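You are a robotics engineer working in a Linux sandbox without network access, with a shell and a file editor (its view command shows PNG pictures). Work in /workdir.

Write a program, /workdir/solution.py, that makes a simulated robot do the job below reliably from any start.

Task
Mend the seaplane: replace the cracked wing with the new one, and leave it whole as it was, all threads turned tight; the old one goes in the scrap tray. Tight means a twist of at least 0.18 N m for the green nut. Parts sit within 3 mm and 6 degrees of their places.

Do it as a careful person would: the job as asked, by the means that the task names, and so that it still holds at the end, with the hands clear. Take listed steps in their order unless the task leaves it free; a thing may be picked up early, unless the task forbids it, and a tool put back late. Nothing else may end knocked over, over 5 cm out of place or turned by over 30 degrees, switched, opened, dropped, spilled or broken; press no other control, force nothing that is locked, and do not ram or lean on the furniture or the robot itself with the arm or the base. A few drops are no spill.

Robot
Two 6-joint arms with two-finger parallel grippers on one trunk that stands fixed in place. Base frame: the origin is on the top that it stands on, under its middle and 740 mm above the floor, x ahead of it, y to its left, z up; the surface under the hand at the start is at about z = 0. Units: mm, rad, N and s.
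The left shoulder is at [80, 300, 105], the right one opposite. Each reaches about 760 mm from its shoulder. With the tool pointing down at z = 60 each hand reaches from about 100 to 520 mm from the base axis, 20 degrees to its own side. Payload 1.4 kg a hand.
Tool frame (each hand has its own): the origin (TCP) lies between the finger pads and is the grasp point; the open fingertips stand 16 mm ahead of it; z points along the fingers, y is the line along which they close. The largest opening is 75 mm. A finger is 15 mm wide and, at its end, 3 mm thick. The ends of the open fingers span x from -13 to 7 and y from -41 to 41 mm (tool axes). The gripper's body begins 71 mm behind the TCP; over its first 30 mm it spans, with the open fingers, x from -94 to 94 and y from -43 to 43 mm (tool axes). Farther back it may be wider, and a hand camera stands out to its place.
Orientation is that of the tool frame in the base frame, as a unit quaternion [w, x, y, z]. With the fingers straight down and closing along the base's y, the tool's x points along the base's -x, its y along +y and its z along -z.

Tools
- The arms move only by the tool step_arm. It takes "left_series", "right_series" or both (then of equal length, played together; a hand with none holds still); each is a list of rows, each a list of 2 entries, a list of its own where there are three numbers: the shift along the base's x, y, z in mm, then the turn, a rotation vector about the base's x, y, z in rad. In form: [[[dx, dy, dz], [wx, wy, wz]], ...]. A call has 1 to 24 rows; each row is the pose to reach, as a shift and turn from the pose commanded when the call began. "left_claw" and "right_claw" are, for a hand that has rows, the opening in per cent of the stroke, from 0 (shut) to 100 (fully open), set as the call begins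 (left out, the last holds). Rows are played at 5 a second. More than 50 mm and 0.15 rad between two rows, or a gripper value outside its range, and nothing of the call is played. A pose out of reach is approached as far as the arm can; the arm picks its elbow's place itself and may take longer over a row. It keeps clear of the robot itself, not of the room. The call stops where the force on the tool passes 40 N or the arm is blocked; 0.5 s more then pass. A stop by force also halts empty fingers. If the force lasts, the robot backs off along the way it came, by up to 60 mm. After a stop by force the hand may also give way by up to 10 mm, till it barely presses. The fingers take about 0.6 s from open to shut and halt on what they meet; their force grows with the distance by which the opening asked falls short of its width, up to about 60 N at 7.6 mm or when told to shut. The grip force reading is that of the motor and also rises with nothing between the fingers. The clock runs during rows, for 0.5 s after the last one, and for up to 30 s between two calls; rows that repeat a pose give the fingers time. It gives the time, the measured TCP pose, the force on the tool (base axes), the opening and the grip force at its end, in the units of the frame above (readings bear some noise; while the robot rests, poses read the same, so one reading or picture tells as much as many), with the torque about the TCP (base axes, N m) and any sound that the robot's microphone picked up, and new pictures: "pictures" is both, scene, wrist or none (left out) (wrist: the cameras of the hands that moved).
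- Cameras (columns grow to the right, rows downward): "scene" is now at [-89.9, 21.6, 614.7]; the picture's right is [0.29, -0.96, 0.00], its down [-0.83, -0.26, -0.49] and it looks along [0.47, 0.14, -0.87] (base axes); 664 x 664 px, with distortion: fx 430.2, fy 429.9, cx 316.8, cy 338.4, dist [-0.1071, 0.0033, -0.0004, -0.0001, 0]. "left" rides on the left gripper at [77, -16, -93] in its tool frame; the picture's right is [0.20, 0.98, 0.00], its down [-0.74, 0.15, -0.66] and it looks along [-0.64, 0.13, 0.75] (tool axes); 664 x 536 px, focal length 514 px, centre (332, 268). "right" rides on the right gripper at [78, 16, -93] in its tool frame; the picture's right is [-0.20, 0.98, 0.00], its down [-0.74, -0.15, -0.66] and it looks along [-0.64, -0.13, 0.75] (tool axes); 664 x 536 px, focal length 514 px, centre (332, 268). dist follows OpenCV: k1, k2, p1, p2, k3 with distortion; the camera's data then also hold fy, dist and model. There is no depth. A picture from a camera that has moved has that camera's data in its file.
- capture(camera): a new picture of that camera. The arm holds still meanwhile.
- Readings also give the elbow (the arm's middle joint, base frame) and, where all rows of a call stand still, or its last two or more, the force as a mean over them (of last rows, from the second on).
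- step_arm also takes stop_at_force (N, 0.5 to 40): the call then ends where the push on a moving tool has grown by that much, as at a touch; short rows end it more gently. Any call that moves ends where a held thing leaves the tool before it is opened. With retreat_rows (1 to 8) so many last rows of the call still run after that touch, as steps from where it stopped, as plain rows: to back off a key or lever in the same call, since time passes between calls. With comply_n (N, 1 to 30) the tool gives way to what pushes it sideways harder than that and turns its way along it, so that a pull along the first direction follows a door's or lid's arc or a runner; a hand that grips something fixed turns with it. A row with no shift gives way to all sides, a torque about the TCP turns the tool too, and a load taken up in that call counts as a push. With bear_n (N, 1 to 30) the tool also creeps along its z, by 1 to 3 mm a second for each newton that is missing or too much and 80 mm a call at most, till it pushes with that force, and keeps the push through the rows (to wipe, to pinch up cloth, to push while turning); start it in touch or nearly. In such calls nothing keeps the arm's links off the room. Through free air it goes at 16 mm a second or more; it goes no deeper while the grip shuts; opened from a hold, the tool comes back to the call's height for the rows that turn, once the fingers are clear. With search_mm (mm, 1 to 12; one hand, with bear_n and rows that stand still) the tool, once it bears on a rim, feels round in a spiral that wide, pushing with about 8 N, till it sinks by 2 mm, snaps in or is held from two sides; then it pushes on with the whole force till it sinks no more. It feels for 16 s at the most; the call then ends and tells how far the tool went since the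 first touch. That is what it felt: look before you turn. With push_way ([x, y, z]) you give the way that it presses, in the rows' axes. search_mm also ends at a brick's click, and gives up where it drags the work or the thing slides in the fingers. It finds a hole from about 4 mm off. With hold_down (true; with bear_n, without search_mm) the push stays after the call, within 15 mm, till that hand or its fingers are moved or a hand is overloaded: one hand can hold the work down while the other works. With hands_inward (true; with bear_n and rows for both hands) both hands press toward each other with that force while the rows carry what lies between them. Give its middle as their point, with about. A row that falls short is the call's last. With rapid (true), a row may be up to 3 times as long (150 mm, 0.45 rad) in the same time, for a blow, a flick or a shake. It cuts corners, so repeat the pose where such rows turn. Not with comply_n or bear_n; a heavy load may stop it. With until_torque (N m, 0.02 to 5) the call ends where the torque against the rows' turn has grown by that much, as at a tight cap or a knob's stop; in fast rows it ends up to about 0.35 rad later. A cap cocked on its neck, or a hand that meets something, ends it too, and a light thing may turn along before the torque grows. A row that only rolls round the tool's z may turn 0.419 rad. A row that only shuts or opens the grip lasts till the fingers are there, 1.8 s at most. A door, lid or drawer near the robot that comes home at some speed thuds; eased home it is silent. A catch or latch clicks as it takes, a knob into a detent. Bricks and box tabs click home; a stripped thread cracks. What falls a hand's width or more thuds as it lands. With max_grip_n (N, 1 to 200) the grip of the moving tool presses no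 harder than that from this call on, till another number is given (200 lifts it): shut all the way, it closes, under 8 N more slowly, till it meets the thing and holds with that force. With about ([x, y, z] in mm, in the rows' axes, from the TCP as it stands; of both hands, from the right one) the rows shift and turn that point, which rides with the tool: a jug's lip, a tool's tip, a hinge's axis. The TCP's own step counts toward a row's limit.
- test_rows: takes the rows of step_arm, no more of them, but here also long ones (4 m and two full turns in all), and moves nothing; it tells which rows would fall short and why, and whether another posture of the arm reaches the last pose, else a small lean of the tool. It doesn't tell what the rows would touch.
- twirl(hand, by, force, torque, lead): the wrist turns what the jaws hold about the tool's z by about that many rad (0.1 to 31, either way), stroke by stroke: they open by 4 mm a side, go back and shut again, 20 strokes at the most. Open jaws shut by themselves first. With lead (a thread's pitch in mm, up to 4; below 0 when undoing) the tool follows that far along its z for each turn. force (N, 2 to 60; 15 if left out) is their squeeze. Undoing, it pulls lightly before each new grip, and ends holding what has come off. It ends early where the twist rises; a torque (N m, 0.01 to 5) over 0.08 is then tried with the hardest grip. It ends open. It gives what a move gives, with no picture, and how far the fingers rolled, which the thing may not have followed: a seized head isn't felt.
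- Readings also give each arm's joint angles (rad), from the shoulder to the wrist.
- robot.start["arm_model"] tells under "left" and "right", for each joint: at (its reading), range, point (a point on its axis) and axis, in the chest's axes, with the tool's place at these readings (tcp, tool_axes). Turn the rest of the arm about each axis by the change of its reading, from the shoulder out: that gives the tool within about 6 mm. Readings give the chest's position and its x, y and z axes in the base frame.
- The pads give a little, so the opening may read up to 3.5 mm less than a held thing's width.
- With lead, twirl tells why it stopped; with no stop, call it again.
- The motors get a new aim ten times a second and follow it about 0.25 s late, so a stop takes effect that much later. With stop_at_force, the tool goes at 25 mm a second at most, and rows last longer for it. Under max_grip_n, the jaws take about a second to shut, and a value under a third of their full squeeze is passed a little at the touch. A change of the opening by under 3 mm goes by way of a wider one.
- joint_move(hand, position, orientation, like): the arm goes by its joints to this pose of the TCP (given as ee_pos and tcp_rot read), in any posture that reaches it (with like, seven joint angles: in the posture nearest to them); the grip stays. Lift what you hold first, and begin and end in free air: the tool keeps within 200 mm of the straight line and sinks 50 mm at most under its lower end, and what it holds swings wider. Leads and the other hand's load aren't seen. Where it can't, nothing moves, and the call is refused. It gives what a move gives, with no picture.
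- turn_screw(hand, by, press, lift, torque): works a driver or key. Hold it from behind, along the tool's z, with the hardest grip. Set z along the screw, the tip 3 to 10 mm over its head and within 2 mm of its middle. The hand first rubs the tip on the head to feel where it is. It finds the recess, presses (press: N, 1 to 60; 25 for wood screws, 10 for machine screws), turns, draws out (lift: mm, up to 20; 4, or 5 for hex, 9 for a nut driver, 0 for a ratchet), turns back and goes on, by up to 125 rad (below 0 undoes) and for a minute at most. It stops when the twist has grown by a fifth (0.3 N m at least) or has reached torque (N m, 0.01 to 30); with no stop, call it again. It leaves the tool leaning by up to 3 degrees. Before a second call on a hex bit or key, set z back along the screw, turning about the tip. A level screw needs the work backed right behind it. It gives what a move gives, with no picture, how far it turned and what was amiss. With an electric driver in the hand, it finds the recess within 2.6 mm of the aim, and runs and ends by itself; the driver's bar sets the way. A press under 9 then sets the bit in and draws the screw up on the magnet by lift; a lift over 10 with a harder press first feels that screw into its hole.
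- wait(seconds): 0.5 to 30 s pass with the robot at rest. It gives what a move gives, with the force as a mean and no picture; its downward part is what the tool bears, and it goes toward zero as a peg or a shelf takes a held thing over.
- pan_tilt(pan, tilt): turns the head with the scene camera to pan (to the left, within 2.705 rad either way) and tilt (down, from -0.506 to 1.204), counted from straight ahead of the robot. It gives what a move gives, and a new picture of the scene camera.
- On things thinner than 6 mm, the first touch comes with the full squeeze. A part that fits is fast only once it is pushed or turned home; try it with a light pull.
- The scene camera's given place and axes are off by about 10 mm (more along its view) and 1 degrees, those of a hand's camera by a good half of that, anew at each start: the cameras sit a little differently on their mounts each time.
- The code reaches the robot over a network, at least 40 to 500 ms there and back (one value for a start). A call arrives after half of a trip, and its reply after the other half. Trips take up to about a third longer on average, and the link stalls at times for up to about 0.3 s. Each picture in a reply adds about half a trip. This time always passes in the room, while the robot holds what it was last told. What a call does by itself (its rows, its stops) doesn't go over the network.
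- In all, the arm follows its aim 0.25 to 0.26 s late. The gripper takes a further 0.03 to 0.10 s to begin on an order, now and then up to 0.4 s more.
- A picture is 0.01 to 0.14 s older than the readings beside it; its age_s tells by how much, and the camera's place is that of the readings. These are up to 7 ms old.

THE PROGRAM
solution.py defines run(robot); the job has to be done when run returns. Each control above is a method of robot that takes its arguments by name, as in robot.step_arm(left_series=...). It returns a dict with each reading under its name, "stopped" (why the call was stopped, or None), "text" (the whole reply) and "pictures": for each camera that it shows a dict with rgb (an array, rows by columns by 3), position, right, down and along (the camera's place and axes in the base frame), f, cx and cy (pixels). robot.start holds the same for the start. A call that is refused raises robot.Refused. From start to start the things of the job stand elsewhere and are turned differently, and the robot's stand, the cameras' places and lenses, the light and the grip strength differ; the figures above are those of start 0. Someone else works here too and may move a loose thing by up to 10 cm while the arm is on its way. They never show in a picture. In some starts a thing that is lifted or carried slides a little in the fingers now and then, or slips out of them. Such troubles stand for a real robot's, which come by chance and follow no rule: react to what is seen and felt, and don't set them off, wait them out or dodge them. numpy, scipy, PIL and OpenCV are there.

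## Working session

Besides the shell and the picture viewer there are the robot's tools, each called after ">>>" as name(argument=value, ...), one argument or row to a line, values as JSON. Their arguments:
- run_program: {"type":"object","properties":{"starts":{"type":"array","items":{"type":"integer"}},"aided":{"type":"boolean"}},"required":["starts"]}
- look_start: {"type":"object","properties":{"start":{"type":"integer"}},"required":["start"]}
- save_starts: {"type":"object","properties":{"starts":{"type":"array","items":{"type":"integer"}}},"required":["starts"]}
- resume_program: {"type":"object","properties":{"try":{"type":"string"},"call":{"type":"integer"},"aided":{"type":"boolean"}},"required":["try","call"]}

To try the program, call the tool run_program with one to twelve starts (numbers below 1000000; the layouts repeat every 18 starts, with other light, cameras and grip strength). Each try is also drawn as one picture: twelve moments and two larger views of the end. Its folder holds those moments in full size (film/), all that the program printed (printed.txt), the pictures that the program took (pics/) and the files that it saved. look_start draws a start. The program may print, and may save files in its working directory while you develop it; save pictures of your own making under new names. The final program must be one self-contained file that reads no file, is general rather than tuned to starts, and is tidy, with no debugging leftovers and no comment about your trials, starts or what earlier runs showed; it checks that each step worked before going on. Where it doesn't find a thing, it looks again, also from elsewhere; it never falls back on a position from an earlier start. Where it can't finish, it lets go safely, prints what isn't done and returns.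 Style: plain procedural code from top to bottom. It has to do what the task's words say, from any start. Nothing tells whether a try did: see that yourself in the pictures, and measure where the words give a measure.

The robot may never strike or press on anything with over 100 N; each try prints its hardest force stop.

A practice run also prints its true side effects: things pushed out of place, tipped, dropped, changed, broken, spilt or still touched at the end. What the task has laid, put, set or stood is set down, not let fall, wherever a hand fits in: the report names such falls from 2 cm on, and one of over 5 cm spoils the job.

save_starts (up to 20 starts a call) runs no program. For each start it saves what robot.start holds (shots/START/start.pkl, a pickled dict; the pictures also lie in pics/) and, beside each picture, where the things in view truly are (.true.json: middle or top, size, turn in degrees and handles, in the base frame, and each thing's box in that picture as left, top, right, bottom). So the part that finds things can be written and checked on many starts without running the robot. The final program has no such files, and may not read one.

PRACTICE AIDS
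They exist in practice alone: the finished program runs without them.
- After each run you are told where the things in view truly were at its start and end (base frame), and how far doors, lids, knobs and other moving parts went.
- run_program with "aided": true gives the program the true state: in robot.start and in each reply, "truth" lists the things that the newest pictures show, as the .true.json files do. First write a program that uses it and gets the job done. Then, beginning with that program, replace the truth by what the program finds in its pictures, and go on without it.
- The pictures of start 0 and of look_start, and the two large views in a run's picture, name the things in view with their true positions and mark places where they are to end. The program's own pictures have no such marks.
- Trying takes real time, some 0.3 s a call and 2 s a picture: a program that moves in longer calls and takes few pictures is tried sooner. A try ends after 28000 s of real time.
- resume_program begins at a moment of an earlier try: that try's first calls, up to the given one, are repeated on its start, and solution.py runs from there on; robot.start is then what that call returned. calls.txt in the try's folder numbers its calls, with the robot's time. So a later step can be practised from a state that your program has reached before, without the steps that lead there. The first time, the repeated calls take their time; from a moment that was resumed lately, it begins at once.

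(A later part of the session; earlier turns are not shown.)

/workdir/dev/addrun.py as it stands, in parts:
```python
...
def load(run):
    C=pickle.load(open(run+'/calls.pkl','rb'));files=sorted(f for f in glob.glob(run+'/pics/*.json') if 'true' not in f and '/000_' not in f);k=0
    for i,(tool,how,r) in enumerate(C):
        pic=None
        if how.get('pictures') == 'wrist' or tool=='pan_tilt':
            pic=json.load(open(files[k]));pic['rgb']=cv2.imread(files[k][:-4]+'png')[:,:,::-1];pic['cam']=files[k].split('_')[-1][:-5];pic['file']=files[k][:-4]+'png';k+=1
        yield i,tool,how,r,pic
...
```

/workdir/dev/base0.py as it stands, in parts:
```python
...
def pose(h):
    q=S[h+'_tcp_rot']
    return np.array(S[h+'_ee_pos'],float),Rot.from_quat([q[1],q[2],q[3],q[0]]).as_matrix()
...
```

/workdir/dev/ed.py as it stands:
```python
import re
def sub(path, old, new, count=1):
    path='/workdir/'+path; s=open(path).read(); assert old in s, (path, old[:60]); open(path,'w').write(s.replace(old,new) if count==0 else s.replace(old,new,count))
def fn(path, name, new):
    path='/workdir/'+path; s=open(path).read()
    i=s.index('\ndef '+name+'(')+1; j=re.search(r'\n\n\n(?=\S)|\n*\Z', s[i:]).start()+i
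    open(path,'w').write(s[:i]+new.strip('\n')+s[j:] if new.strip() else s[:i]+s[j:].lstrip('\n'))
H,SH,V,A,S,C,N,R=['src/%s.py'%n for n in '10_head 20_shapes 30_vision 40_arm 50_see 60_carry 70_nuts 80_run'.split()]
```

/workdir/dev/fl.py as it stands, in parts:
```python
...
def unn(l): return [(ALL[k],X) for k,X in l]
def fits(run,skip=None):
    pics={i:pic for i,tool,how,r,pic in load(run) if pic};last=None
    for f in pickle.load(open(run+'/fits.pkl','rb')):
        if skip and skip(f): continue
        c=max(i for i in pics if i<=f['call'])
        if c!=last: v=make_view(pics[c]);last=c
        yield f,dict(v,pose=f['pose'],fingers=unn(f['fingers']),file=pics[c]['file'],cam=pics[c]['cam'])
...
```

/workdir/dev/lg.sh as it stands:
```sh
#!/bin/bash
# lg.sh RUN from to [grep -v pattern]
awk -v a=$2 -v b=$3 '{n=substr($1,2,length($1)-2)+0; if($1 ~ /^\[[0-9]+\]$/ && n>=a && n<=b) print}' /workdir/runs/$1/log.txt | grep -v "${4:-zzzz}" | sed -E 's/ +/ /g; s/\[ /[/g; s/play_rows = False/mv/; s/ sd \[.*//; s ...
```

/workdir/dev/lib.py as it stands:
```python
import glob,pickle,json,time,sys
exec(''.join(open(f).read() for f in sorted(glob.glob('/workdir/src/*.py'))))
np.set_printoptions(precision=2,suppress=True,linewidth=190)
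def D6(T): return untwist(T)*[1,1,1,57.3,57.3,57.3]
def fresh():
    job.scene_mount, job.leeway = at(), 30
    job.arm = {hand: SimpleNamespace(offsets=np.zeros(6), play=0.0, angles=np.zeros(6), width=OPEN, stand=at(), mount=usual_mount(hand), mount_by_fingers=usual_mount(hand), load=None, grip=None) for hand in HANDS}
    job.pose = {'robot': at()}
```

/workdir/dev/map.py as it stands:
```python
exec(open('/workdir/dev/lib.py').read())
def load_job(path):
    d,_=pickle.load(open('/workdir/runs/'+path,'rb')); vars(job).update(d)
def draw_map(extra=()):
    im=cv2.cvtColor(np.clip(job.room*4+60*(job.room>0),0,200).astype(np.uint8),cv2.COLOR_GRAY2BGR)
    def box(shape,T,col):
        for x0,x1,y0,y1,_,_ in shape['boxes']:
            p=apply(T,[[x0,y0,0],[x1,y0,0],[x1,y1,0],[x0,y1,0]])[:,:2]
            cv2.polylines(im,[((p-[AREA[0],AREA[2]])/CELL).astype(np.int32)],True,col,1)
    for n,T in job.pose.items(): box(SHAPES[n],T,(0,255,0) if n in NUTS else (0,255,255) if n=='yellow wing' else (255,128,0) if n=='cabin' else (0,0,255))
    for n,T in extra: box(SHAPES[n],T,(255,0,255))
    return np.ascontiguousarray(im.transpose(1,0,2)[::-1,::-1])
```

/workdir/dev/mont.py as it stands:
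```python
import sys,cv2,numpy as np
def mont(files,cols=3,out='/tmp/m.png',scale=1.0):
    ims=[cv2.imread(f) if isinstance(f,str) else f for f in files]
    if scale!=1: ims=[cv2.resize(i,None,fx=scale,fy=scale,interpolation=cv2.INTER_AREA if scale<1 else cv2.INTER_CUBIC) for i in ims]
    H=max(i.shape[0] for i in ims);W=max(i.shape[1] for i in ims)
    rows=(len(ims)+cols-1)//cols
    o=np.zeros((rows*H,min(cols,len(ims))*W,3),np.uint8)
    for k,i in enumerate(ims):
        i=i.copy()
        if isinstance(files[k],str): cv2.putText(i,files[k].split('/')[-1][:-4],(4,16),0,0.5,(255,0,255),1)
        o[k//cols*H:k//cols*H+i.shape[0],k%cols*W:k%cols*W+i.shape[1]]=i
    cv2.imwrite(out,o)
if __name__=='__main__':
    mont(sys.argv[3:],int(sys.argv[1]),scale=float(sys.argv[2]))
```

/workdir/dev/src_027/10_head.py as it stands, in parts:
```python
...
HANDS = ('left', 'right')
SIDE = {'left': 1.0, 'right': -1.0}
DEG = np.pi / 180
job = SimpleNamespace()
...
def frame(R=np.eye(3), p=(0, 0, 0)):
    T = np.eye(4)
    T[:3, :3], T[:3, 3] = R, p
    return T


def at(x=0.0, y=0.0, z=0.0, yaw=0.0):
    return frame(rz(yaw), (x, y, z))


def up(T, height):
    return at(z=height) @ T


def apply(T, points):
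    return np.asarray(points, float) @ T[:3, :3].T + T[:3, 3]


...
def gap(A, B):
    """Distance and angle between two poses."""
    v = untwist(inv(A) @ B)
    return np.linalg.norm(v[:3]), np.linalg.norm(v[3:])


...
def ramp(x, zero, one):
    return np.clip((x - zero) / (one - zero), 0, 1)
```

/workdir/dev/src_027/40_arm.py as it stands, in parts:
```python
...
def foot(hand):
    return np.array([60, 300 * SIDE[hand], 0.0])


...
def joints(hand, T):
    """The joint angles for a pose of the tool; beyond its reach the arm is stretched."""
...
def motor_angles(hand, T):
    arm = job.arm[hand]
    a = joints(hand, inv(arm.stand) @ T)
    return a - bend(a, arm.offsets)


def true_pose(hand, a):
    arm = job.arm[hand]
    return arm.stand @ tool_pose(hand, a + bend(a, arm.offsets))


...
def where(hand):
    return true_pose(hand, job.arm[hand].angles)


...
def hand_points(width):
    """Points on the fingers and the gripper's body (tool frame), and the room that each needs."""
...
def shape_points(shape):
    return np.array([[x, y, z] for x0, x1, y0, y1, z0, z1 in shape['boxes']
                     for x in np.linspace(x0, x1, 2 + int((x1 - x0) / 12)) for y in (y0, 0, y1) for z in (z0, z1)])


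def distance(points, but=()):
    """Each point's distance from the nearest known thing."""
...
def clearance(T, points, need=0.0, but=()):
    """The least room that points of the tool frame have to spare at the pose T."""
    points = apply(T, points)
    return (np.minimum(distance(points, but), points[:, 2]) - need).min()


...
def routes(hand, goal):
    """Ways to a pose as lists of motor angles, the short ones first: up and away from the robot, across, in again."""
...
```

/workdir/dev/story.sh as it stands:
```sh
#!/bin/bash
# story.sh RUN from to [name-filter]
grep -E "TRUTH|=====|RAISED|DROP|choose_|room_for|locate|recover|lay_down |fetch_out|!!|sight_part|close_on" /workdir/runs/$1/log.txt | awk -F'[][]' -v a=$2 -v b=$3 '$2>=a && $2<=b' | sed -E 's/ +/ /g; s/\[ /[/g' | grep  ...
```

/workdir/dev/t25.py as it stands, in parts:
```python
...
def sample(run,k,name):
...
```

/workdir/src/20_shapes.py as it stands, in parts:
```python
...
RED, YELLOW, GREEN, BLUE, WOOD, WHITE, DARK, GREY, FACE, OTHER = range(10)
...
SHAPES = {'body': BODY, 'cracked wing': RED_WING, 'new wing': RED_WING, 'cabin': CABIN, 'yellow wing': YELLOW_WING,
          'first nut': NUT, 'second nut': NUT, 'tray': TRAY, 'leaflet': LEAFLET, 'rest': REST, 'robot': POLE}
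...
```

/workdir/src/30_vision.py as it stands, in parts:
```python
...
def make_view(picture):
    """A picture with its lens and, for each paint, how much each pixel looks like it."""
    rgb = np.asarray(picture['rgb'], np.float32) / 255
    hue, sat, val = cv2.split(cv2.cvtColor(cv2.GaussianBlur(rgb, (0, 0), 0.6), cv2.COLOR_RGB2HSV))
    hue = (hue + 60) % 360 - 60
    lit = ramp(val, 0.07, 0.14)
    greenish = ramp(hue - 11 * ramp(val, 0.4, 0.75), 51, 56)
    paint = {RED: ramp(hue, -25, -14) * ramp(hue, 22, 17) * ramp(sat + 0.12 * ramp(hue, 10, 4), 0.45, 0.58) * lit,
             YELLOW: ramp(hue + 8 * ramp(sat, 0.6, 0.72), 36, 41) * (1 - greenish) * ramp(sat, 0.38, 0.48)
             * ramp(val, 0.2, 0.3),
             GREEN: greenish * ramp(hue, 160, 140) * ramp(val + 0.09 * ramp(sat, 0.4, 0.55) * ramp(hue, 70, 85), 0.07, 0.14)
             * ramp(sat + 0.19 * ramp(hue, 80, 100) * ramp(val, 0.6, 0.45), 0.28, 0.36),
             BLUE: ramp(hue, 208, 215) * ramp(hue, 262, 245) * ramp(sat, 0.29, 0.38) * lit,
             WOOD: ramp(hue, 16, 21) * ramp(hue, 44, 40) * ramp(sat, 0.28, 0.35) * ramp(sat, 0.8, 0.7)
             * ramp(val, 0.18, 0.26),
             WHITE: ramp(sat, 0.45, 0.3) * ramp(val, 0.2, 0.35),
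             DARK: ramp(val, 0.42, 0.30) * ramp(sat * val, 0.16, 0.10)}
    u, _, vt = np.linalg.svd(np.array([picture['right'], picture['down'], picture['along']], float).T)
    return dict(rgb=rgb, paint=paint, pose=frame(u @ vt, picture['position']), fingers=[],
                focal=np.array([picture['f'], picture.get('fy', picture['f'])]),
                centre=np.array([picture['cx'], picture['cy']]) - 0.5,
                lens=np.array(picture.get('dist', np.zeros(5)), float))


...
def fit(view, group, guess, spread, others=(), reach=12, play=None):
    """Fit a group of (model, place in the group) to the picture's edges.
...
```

```bash
cd /workdir && cat > /tmp/t.py <<'EOF'
exec(open('/workdir/dev/map.py').read())
fresh()
pts,need=hand_points(60)
def poses(run):
    calls=pickle.load(open(f'/workdir/runs/{run}/calls.pkl','rb'))
    for k,(tool,how,r) in enumerate(calls):
        if tool!='step_arm': continue
        for h in HANDS:
            if h+'_series' in how:
                w,x,y,z=r[h+'_tcp_rot']; yield k+1,h,frame(Rotation.from_quat([x,y,z,w]).as_matrix(),r[h+'_ee_pos']),r
def seg(P,a,b):
    t=np.clip((P-a)@(b-a)/((b-a)@(b-a)),0,1); return np.linalg.norm(P-a-t[:,None]*(b-a),axis=1)
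def own(h,T,r):
    P=apply(T,pts); cam=apply(T,[78,-16*SIDE[h],-93])
    sh=foot(h)+[20,0,105]; el=np.array(r[h+'_elbow'])
    return round(seg(P,foot(h),foot(h)+[0,0,130]).min()), round(seg(P,sh,el).min()), round(seg(cam[None],foot(h),foot(h)+[0,0,130]).min()), round(seg(cam[None],sh,el).min())
for k,h,T,r in poses('028_start96'):
    if k in (372,373,377,378,385,391,392,396,404,409,410,413,415):
        P=apply(T,pts); d=distance(P)-need; i=d.argmin(); print(k,round(d[i]),P[i].round(),pts[i],own(h,T,r),np.round(joints(h,T)/DEG),r[h+'_elbow'])
m=[]
for run in sorted(glob.glob('/workdir/runs/02[35678]_*')):
    try: m.append(min(((own(h,T,r),run[-11:],k,h,np.round(joints(h,T)/DEG)) for k,h,T,r in poses(run[-11:].lstrip('/s') if run[-11]!='0' else run[-11:])),key=lambda t:t[0][0]))
    except FileNotFoundError: pass
for x in sorted(m,key=lambda t:t[0][0])[:12]: print(x)
EOF
python3 /tmp/t.py
```

```text
372 30 [107. 215. 146.] [  94.    0. -160.] (98, 98, 151, 146) [-61. -25.  50. -63. -12.  -1.] [16.0, 380.3, 343.8]
373 27 [106. 218. 154.] [  94.    0. -160.] (97, 98, 146, 142) [-61. -25.  49. -60. -11.  -1.] [16.1, 378.1, 345.4]
377 43 [105. 218. 188.] [  94.    0. -160.] (110, 111, 147, 147) [-61. -25.  41. -52. -11.  -1.] [15.6, 381.5, 344.1]
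378 32 [104. 224. 178.] [  94.    0. -160.] (100, 105, 147, 147) [-59. -32.  45. -57. -13.  -0.] [-2.5, 403.8, 328.6]
385 14 [116. 232. 146.] [  94.   30. -110.] (88, 87, 111, 114) [-65. -28.  44. -44.  -3.   2.] [15.2, 391.0, 340.1]
391 -4 [ 81. 249. 136.] [  94.    0. -160.] (56, 59, 104, 104) [-65. -29.  57. -57.  -4.   1.] [17.3, 396.7, 335.6]
392 -6 [ 79. 251. 144.] [  94.    0. -160.] (54, 60, 100, 98) [-65. -29.  56. -54.  -4.   2.] [12.2, 397.9, 339.1]
396 -8 [ 78. 253. 144.] [  94.    0. -160.] (52, 58, 97, 96) [-64. -29.  56. -54.  -4.   2.] [14.8, 397.4, 332.3]
404 5 [114. 241. 123.] [  94.   30. -110.] (69, 71, 102, 101) [-63. -28.  50. -47.  -4.   2.] [10.9, 392.1, 339.4]
409 -5 [ 76. 250. 140.] [  94.    0. -160.] (54, 60, 100, 99) [-64. -27.  57. -55.  -3.   3.] [16.9, 391.6, 343.7]
410 -6 [ 73. 251. 150.] [  94.    0. -160.] (54, 60, 96, 95) [-65. -28.  55. -52.  -2.   4.] [14.6, 392.5, 338.8]
413 -6 [ 74. 251. 145.] [  94.    0. -160.] (53, 59, 96, 96) [-64. -27.  56. -53.  -2.   3.] [14.8, 389.4, 341.2]
415 -6 [ 74. 251. 144.] [  94.    0. -160.] (53, 58, 96, 96) [-64. -27.  56. -53.  -2.   4.] [18.7, 388.4, 339.5]
((46, 31, 141, 124), '026_start78', 440, 'right', array([-68., -21.,  67., -74.,  49., -36.]))
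((52, 58, 97, 96), '028_start96', 396, 'left', array([-64., -29.,  56., -54.,  -4.,   2.]))
((57, 61, 151, 146), '028_start89', 352, 'left', array([-26., -30.,  60., -56., -15.,  39.]))
((63, 50, 103, 85), '026_start77', 501, 'left', array([ -3., -15.,  51., -50.,  -7., -19.]))
((64, 45, 115, 105), '027_start86', 438, 'right', array([  1., -25.,  61., -67.,  -1.,  -3.]))
((65, 62, 116, 103), '028_start94', 306, 'right', array([-68., -18.,  49., -44.,  -8., -21.]))
((66, 52, 106, 87), '025_start59', 470, 'left', array([ -4., -14.,  51., -50.,  -7., -19.]))
((66, 48, 98, 77), '027_start90', 244, 'left', array([ 19., -36.,  33., -11.,  -0.,   5.]))
((68, 57, 100, 81), '027_start85', 310, 'left', array([ 23., -19.,  52., -49.,   2.,   5.]))
((70, 63, 91, 86), '025_start58', 281, 'right', array([-67., -19.,  49., -44.,  -2.,   7.]))
((72, 60, 107, 89), '026_start81', 328, 'left', array([ 15., -17.,  50., -50.,  -4., -13.]))
((73, 58, 137, 117), '/023_start6', 284, 'left', array([ 30., -15.,  48., -44.,   7.,  29.]))
```

```bash
cd /workdir && cat > /tmp/t.py <<'EOF'
exec(open('/workdir/dev/map.py').read())
ims=[]
for run,hand,spot in (('028_start83','left',at(362.5,-165,9,2*DEG)),('028_start94','right',at(470,-520,5,-150*DEG))):
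    load_job(run+'/jobX.pkl'); arm=job.arm[hand]; name=arm.load; job.pose[name]=where(hand)@arm.grip
    goal=up(spot,45)@inv(arm.grip)
    print(run,np.round(arm.aim/DEG),np.round(motor_angles(hand,goal)/DEG))
    points, need = hand_points(arm.width); carried = apply(arm.grip, shape_points(SHAPES[name])); P=np.vstack([points,carried]); N=np.r_[need,np.zeros(len(carried))]
    best=None
    for path in routes(hand,goal):
        c=[clearance(true_pose(hand,a),P,N,[name]) for a in path]
        if best is None or min(c)>min(best[0]): best=(c,path)
    print(np.round(best[0]))
    ims.append(draw_map([(name,true_pose(hand,a)@arm.grip) for a in best[1][::3]]))
cv2.imwrite('/tmp/m.png',cv2.resize(np.hstack(ims),None,fx=1.3,fy=1.3))
EOF
python3 /tmp/t.py
```

```text
028_start83 [-53.  14.  -3.  -5. -14.   1.] [-47.  73. -76.  11. -11.  49.]
[ -2.  -1.  -0.  -2.  -2.  -2.  -4.  -6.  -2.   0. -10.]
028_start94 [ 36.  49. -42.  -9.  -2. -51.] [ -43.   32.  -12.  -21.   -3. -107.]
[ 18.  22.  31.  35.  34.  36.  40.  46.  49.  40.  33.  27.  24.  21.  21.  20.  26.  27.  29.  13.  -1. -10. -10. -11.  -7.  15.  49.  84. 119. 156. 138. 115.  92.  68.  45.]
```

View /tmp/m.png

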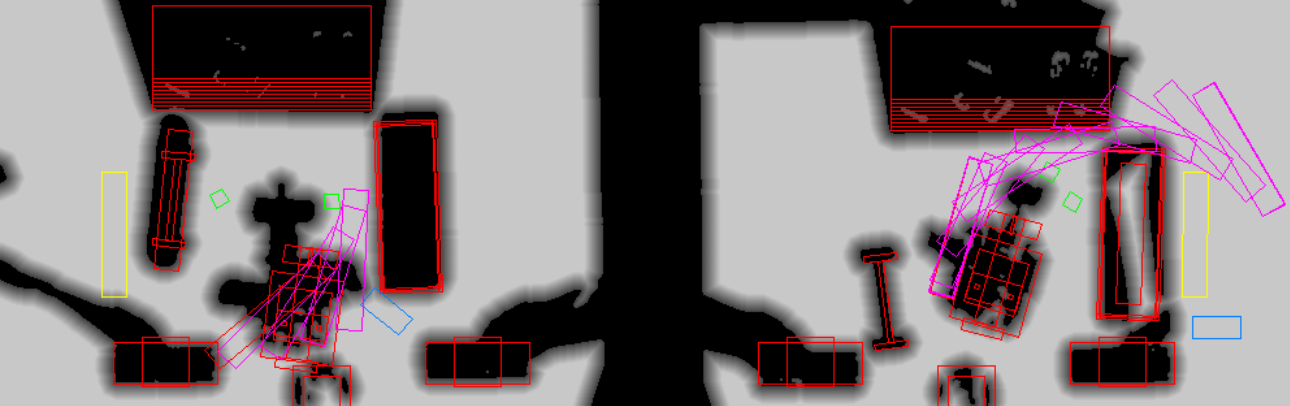

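```bash
cd /workdir && W=200 dev/lg.sh 028_start86 454 461 "fit#|choose_grip"; W=200 dev/lg.sh 028_start93 398 440 "fit#|choose_grip|sight_part" | cut -c1-150 | sed -n '8,48p'; dev/story.sh 028_start93 389 453 "choose|sight" 
```

```text
[454] mv n3 l [265.4 59.6 138.2 134.2 12.4] F[-0.6 1. 0.1] Mz -0.05 w47.3 err[0.1 -0.3 0.3 0.3] spare 20
[454] close_on = True l [265.4 59.6 138.2 134.2 12.4] F[-0.6 1. 0.1] Mz -0.05 w47.3
[455] mv n8 l [249.4 58. 141. 133.9 15.3] F[2.7 2. 0.5] Mz -0.10 w47.3 err[13.8 -2.9 2.8 3.3] spare 20
[456] mv n4 l [251.2 58. 141.8 133.9 15.7] F[1.4 -1.7 0.3] Mz -0.03 w47.3 err[1.8 0.1 0.8 0.6] spare 22
[457] mv n3 l [250.9 57.6 141.9 133.8 15.7] F[0.6 0.5 0.1] Mz 0.03 w65.1 err[1.5 -0.3 0.9 0.5] spare 22
[458] mv n3 l [249.7 58.6 177.5 133.9 16. ] F[0.1 1.4 -0.9] Mz 0.01 w65.1 err[-1.2 1. 0.6 0.3] spare 15
[459] TRUTH {'seaplane b': [(277, 82, 70, -45, 0)], 'new wing': [(253, 59, 77, -45, 0)], 'cabin bloc': [(254, 59, 100, -45, 0)], 'yellow win': [(253, 59, 123, -45, 0)]}
[459] mv n1 l [249.7 58.5 177.4 133.8 16. ] F[-0.6 0.5 -1. ] Mz 0.02 w65.1 err[0. -0.1 -0.1 0. ] spare 15
[459] fit#435 n4 r45 187=0.89 d [-4.3 -3.1 0.2 -0. -0.1 -0.1]
[459] look_at = 5.74 
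[459] take_for first nut . 
[459] take first nut . 
[459] grasp first nut . 
[459] choose_grip = (left,[8.2 -4.6 11.7 150. 36. ]) 
[461] mv n30 l [407.5 10.9 71.9 -116.2 36.3] F[-0.2 0. 0.4] Mz -0.02 w52.3 err[0.9 -0.8 1.2 0.4] spare 19
[461] fit#436 n1 r44 16=0.33 d [-0.7 -0.9 -0.4 0.1 0. 0.1]
[461] fit#437 n1 r22 20=0.42 d [-0.6 -1. -0.2 0.2 -0.1 -0.7]
[461] fit#438 n1 r22 22=0.46 d [-0.9 -0.9 0.3 1.9 1.5 -0.3]
[461] fit#439 n1 r22 12=0.25 d [0.1 -1.3 0.4 -0.2 -0.1 13.5]
[461] fit#440 n1 r22 17=0.35 d [0. -1. -2.5 -5.3 -2.2 17.4]
[461] fit#441 n1 r22 11=0.23 d [-0.9 -1.6 0. -0.1 -0.1 -11.5]
[461] fit#442 n1 r22 12=0.25 d [0.2 -0.8 -4. -10.5 -3.8 -5. ]
[461] fit#443 n1 r22 4=0.11 d [0. -0.4 0.6 7.4 -0. -0. ]
[461] fit#444 n1 r22 7=0.15 d [11.7 0.3 -0.2 -3.8 -3.1 -12.1]
[461] fit#445 n1 r22 7=0.15 d [1.3 -0.2 1. 0.6 -0.5 0. ]
[461] fit#446 n1 r22 13=0.34 d [6.1 1.4 -0.5 -1.9 8.1 -6.1]
[461] fit#447 n1 r22 8=0.17 d [0.2 1.7 -2.1 14.6 4.1 0.1]
[461] fit#448 n1 r22 14=0.29 d [12.3 -4.7 -1.4 3.3 8.7 11.6]
[461] fit#449 n1 r22 6=0.16 d [0.5 0.1 -1. 5.4 0.1 -0. ]
[461] fit#450 n1 r22 11=0.23 d [9.7 1.6 -2.2 -3.5 11.2 8.3]
[461] fit#451 n1 r22 6=0.16 d [-0.2 1.3 -0.6 2.6 -0.5 0.2]
[461] fit#452 n1 r22 14=0.29 d [0.4 0.5 -1.4 -3.6 10. -4. ]
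[461] fit#453 n1 r22 10=0.21 d [-0.3 -0.8 -1.4 9.2 -0.1 0.1]
[461] fit#454 n1 r22 12=0.25 d [10. -1.8 -3.5 15.3 2.2 7.1]
[461] fit#455 n1 r22 16=0.33 d [0.2 1.5 0.3 -0.1 0. 2.8]
[461] fit#456 n1 r22 18=0.38 d [-0.4 2. 1.2 3.3 5. 3.7]
[461] fit#457 n1 r22 4=0.08 d [0.5 1.9 0.2 -0.1 0. 7. ]
[461] fit#458 n1 r22 15=0.31 d [0.1 2.5 -5.1 2.4 12.5 9.3]
[461] fit#459 n1 r22 13=0.27 d [1.9 -0.2 -0.3 -0. -0.1 -3.9]
[461] fit#460 n1 r22 20=0.42 d [0.5 1.6 1.3 2.1 0.4 -16. ]
[461] fit#461 n1 r22 14=0.29 d [-0.2 1.3 -0.6 -0. 0.2 -2.4]
[461] fit#462 n1 r22 20=0.42 d [0.4 1.5 -12.3 -1.4 -2. 1.2]
[461] fit#463 n1 r22 7=0.15 d [0.3 0.7 -0.1 0.1 0. -5.9]
[461] fit#464 n1 r22 11=0.23 d [-0.6 1.2 -7.2 -1.4 -1.4 13.4]
[461] fit#465 n1 r22 7=0.15 d [1. 0.6 -0.1 -0. -0. -7.4]
[461] fit#466 n1 r22 20=0.42 d [0.8 1.4 -13.5 -1.7 -0. -16.6]
[461] sight_part = False 
[461] look_at RAISED Lost('first nut')
[461] grasp RAISED Lost('first nut')
[461] take RAISED Lost('first nut')
[461] take_for RAISED Lost('first nut')
[461] fetch_out RAISED Lost('first nut')
[461] recover first nut
[398] fit#230 n1 r22 33=0.22 d [-4.8 -8.4 -11.4 11.5 7. -1.2]
[398] fit#231 n1 r22 21=0.18 d [-0. -1. -3.7 -0.1 6.2 -0.2]
[398] fit#232 n1 r22 29=0.24 d [-0. -6.3 2.8 -11.1 0.1 -7.1]
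[398] fit#233 n1 r22 15=0.52 d [-0.8 -1.9 3.1 10.9 0. 0.4]
[398] fit#234 n1 r22 16=0.32 d [-1.5 1.8 2.3 4.8 0.9 6.4]
[398] fit#235 n1 r22 63=0.48 d [-1. 4.8 3.4 2.1 -0. -2.5]
[398] fit#236 n1 r22 98=0.73 d [-4.4 9.3 11.1 1.8 6.2 -5.8]
[398] fit#237 n1 r22 34=0.24 d [-0.8 4.1 1. 1.4 0. 3.5]
[398] fit#238 n1 r22 64=0.52 d [-5.3 10.8 14.1 1.5 6.5 0. ]
[398] fit#239 n1 r22 8=0.08 d [-0. 1.4 -0.3 0. 0.4 -7.9]
[398] fit#240 n1 r22 26=0.26 d [4.6 1. -11.6 14.8 -7.2 -8. ]
[398] fit#241 n1 r22 24=0.20 d [-5.4 -0.4 -3.9 -0.1 3.4 -0. ]
[398] fit#242 n1 r22 41=0.40 d [-9.3 12. -9.1 7.2 -0.1 -6.2]
[398] fit#243 n1 r22 5=0.05 d [-1.1 0.4 1.6 0.1 4.7 -0. ]
[398] fit#244 n1 r22 9=0.08 d [-4.7 2.5 3.2 5.4 5.2 -2.8]
[398] fit#245 n1 r22 7=0.09 d [1. 0.1 -1.4 -1.8 0. -0.3]
[398] fit#246 n1 r22 10=0.11 d [7.9 -1.2 3.6 -1.8 2.8 0.5]
[398] fit#247 n1 r22 16=0.14 d [-0.6 1.9 -1.9 -0.2 -3.2 0.3]
[398] fit#248 n1 r22 18=0.16 d [-0.7 6.7 -4.8 8.9 -5.2 5.5]
[398] fit#249 n1 r22 13=0.65 d [-0.1 -2.2 0.9 -0.7 -0.1 0. ]
[398] fit#250 n1 r22 15=0.75 d [-1.8 -0.8 2.2 -3.8 -3.3 -0.5]
[398] fit#251 n1 r22 17=0.29 d [0.7 -11.5 -0.6 0.4 -0. 1.3]
[398] fit#252 n1 r22 18=0.33 d [-0.5 -12. -0.6 2.2 -2.4 2.5]
[398] fit#253 n1 r22 12=0.09 d [1.1 3.8 0.4 -0. -0.3 0.8]
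[398] fit#254 n1 r22 19=0.13 d [3.4 3.2 3.2 -3.6 -5.2 -4.7]
[398] sight_part = True 
[398] fetch_out cabin
[398] choose_grip = (right,[-0. -0.5 13.8 -0. 0. ]) 
[398] choose_grip = (right,[1.7 -0.5 14.2 -0. 6. ]) 
[398] choose_grip = (right,[-0. -0.5 13.8 -0. 0. ]) 
[398] choose_grip = (right,[59.9 0. 14.4 180. 18. ]) 
[398] room_for = [315.1 23.2 -0. -70.8 0. ] 
[398] slide_plane [315.1 23.2 -0. -70.8 0. ]
[398] grasp new wing . 
[398] choose_grip = (right,[59.9 0. 14.4 180. 18. ]) 
[400] mv n25 r [306.3 -32. 167.4 110.5 17.9] F[-0.3 0. -0.5] Mz -0.04 w64.7 err[0.4 1.2 -1.5 0.2] spare 11
[400] fit#255 n2 r42 186=0.84 d [0.8 -0.1 0.3 0.1 -0. 0.2]
[400] look_at = 0.77 
[401] mv n8 r [307.1 -33.3 108.8 110.3 18. ] F[0.6 0.1 0.5] Mz 0.00 w64.7 err[1.2 0.6 2.4 0.1] spare 15
[401] fit#256 n2 r27 151=0.83 d [-0.5 -0.5 0.2 0.1 -0. -0.1]
[401] look_at = 0.93 
[389] DROP cabin at [93.4 -58.1 143.4 -6.1 29.2]
[391] recover cabin
[396] TRUTH {'new wing': [(288, 24, 77, -70, 0)], 'cabin bloc': [(278, -85, 43, -78, 6)], 'cracked wi': [(361, -171, 9, -180, 0)], 'scrap tray': [(355
[396] locate cabin ([261.6 -84.1 143.4 -76.6 29.2])
[398] fetch_out cabin
[398] room_for = [315.1 23.2 -0. -70.8 0. ] 
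[405] close_on = True r [305.4 -33.2 91.5 110.9 18. ] F[-1.9 -0.6 -0.2] Mz -0.01 w47.4
[410] TRUTH {'seaplane b': [(332, 35, 70, -69, 0)], 'new wing': [(302, 23, 77, -69, 0)], 'cabin bloc': [(284, -87, 42, -87, 7)]}
[417] close_on = True r [281.4 -123.2 59.2 92.1 17.9] F[0.4 -1. -0.6] Mz 0.00 w41.5
[423] TRUTH {'new wing': [(301, 22, 77, -69, 0)], 'cabin bloc': [(286, -87, 43, -88, 7)]}
[426] close_on = True r [284. -123.4 59.8 91.7 17.4] F[0.2 0.2 0.8] Mz -0.01 w41.8
[432] TRUTH {'cabin bloc': [(287, -89, 43, -89, 7)]}
[437] close_on = True r [283.4 -124.5 60.8 91.5 17. ] F[0.8 0.4 1.3] Mz 0.00 w41.6
[443] TRUTH {'cabin bloc': [(288, -90, 43, -89, 7)]}
[448] close_on = True r [285.3 -126.6 61.7 90.7 17. ] F[-0.1 -0.7 0.2] Mz 0.00 w42.0
[453] recover cabin
```

```bash
cd /workdir && python3 dev/mont.py 2 0.8 runs/028_start86/f436.jpg runs/028_start86/f438.jpg
```

```text
(no output)
```

View /tmp/m.png

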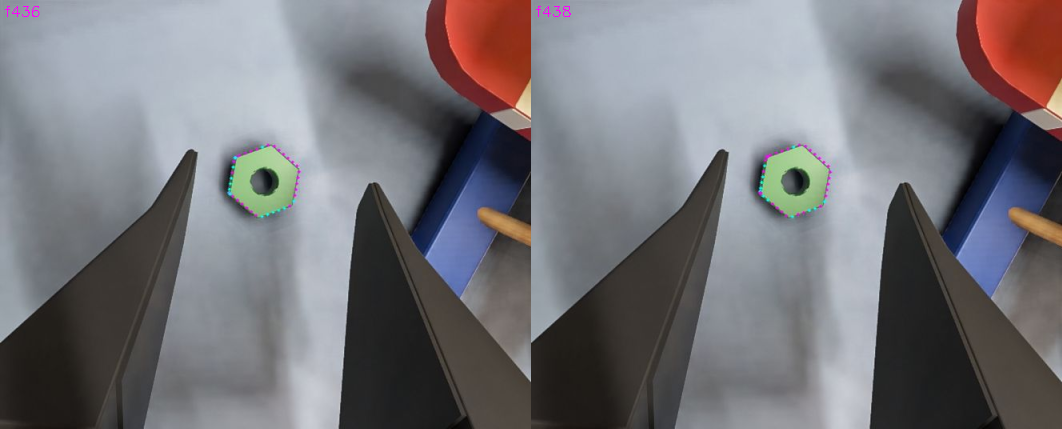

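```bash
cd /workdir && cat dev/fl.py; ls runs/028_start86/pics | sed -n '1,4p'; cat > /tmp/t.py <<'EOF'
exec(open('/workdir/dev/lib.py').read())
import random
def hsv(f):
    rgb=cv2.imread(f)[:,:,::-1].astype(np.float32)/255
    return cv2.split(cv2.cvtColor(cv2.GaussianBlur(rgb,(0,0),0.6),cv2.COLOR_RGB2HSV))
h,s,v=hsv('runs/028_start86/f436.jpg')
for y in range(190,265,10): print([(int(h[y,x]),round(float(s[y,x]),2),round(float(v[y,x]),2)) for x in (305,330,355,365,385)])
random.seed(1); rows=[]
for run in sorted(glob.glob('runs/02[35678]_*')):
    fs=glob.glob(run+'/pics/*.png'); 
    for f in random.sample(fs,min(12,len(fs))):
        h,s,v=hsv(f); pale=(h>78)&(h<135)&(v>0.5)&(s>0.17)&(s<0.32)
        pale=cv2.erode(pale.astype(np.uint8),np.ones((3,3),np.uint8))
        rows.append((int(pale.sum()),f))
rows.sort(reverse=True); print(rows[:16],len(rows))
import subprocess; subprocess.run(['python3','dev/mont.py','4','0.45']+[r[1] for r in rows[:12]])
EOF
python3 /tmp/t.py
```

```text
exec(open('/workdir/dev/addrun.py').read().split("if __name__")[0])
ALL={**SHAPES,**FINGERS}
def unn(l): return [(ALL[k],X) for k,X in l]
def fits(run,skip=None):
    pics={i:pic for i,tool,how,r,pic in load(run) if pic};last=None
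    for f in pickle.load(open(run+'/fits.pkl','rb')):
        if skip and skip(f): continue
        c=max(i for i in pics if i<=f['call'])
        if c!=last: v=make_view(pics[c]);last=c
        yield f,dict(v,pose=f['pose'],fingers=unn(f['fingers']),file=pics[c]['file'],cam=pics[c]['cam'])
def paint_map(view,things,step=4):
    h,w=view['rgb'].shape[:2];u,v=np.meshgrid(np.arange(0,w,step),np.arange(0,h,step))
    rays=unit(np.c_[(np.c_[u.ravel(),v.ravel()]-view['centre'])/view['focal'],np.ones(u.size)])
    cam=inv(view['pose']);return cast([(s,cam@X) for s,X in things]+view['fingers'],rays)[1].reshape(u.shape)
000_left.json
000_left.png
000_right.json
000_right.png
[(291, 0.57, 0.64), (97, 0.28, 0.81), (276, 0.15, 0.76), (210, 0.08, 0.76), (215, 0.08, 0.81)]
[(108, 0.32, 0.81), (100, 0.27, 0.82), (116, 0.23, 0.85), (287, 0.32, 0.84), (216, 0.09, 0.78)]
[(103, 0.31, 0.8), (114, 0.4, 0.4), (98, 0.24, 0.81), (98, 0.25, 0.79), (213, 0.1, 0.76)]
[(102, 0.29, 0.78), (205, 0.2, 0.15), (98, 0.25, 0.78), (98, 0.26, 0.76), (214, 0.07, 0.79)]
[(103, 0.31, 0.79), (206, 0.17, 0.21), (102, 0.27, 0.76), (98, 0.27, 0.72), (219, 0.07, 0.79)]
[(100, 0.34, 0.77), (158, 0.2, 0.25), (108, 0.32, 0.74), (93, 0.33, 0.66), (223, 0.07, 0.79)]
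[(102, 0.31, 0.74), (97, 0.3, 0.74), (96, 0.35, 0.7), (160, 0.54, 0.7), (220, 0.08, 0.79)]
[(288, 0.14, 0.26), (94, 0.31, 0.71), (168, 0.73, 0.91), (159, 0.07, 0.62), (215, 0.08, 0.8)]
[(121920, 'runs/026_start80/pics/205_left.png'), (64779, 'runs/023_start10/pics/373_left.png'), (50185, 'runs/023_start6/pics/329_left.png'), (50141, 'runs/026_start81/pics/365_scene.png'), (42446, 'runs/028_start86/pics/314_scene.png'), (42018, 'runs/025_start75/pics/337_scene.png'), (40174, 'runs/026_start80/pics/343_scene.png'), (38940, 'runs/025_start75/pics/156_scene.png'), (35787, 'runs/023_start13/pics/343_scene.png'), (32927, 'runs/027_start87/pics/519_scene.png'), (28506, 'runs/028_start93/pics/832_left.png'), (28149, 'runs/028_start93/pics/159_scene.png'), (22256, 'runs/026_start82/pics/345_left.png'), (21284, 'runs/026_start81/pics/178_scene.png'), (21082, 'runs/027_start85/pics/024_right.png'), (20695, 'runs/027_start85/pics/358_right.png')] 552
```

View /tmp/m.png

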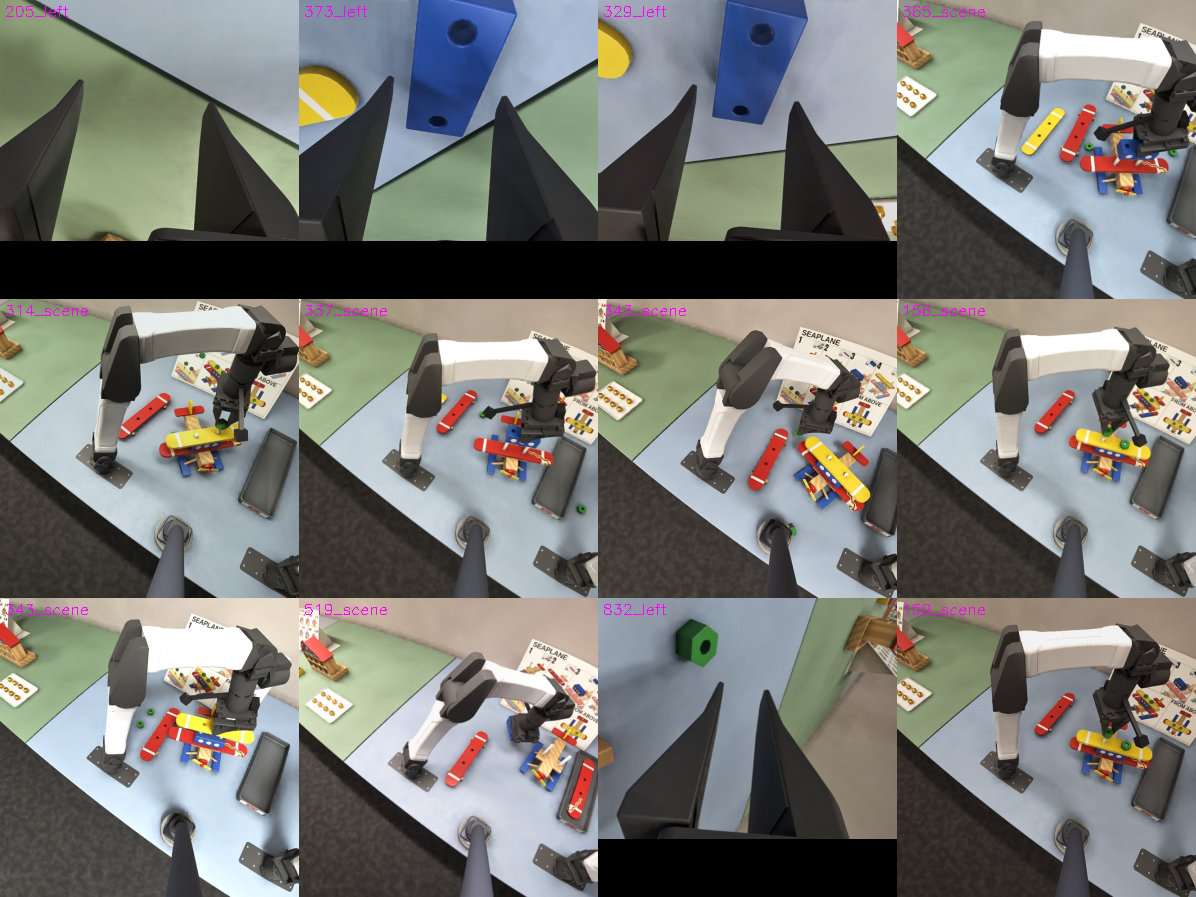

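```bash
cd /workdir && cat > /tmp/e2.py <<'EOF'
exec(open('/workdir/dev/ed.py').read())
sub(V, '''    u, _, vt = np.linalg.svd(np.array([picture['right']''', '''    glaring = ramp(hue, 74, 84) * ramp(hue, 140, 125) * ramp(sat, 0.13, 0.19) * ramp(val, 0.45, 0.6)
    if (glaring > paint[GREEN] + 0.3).mean() < 0.03:  # more of it is the green table, not a nut's top
        paint[GREEN] = np.maximum(paint[GREEN], glaring)
    u, _, vt = np.linalg.svd(np.array([picture['right']''')
EOF
python3 /tmp/e2.py; cat > /tmp/t.py <<'EOF'
exec(open('/workdir/dev/fl.py').read())
rows=[]
for run in ('runs/028_start86','runs/025_start58','runs/025_start71','runs/028_start92','runs/025_start75'):
    for f,v in fits(run,lambda f: 'nut' not in str(f['group'][0][0]) or f['share']<0.3 or (f['share']>0.7 and f['n']%3)):
        r=fit(v,unn(f['group']),f['guess'],f['spread'],unn(f['others']),f['reach'],f['play'])
        rows.append((f['share'],r.share,gap(r.pose,f['result'])[0],run[-2:],f['n']))
a=np.array([r[:3] for r in rows]); d=a[:,1]-a[:,0]
print(len(a),'mean',a[:,:2].mean(0),'moved pct',np.percentile(a[:,2],[50,90,99,100]))
print('better',[(r[3],r[4],round(r[0],2),round(r[1],2),round(r[2],1)) for r,x in zip(rows,d) if x>0.12][:14])
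print('worse',[(r[3],r[4],round(r[0],2),round(r[1],2),round(r[2],1)) for r,x in zip(rows,d) if x<-0.06])
EOF
python3 /tmp/t.py
```

```text
193 mean [0.77 0.79] moved pct [0.   0.01 2.95 5.59]
better [('86', 436, 0.33, 0.73, np.float64(0.8)), ('86', 437, 0.42, 0.71, np.float64(0.7)), ('86', 438, 0.46, 0.81, np.float64(2.4)), ('86', 440, 0.35, 0.69, np.float64(0.2)), ('86', 455, 0.33, 0.67, np.float64(0.8)), ('86', 456, 0.38, 0.81, np.float64(2.9)), ('86', 458, 0.31, 0.73, np.float64(3.1)), ('86', 460, 0.42, 0.69, np.float64(2.8)), ('86', 462, 0.42, 0.73, np.float64(2.3)), ('86', 466, 0.42, 0.79, np.float64(1.3))]
worse [('86', 446, 0.34, 0.27, np.float64(5.6))]
```

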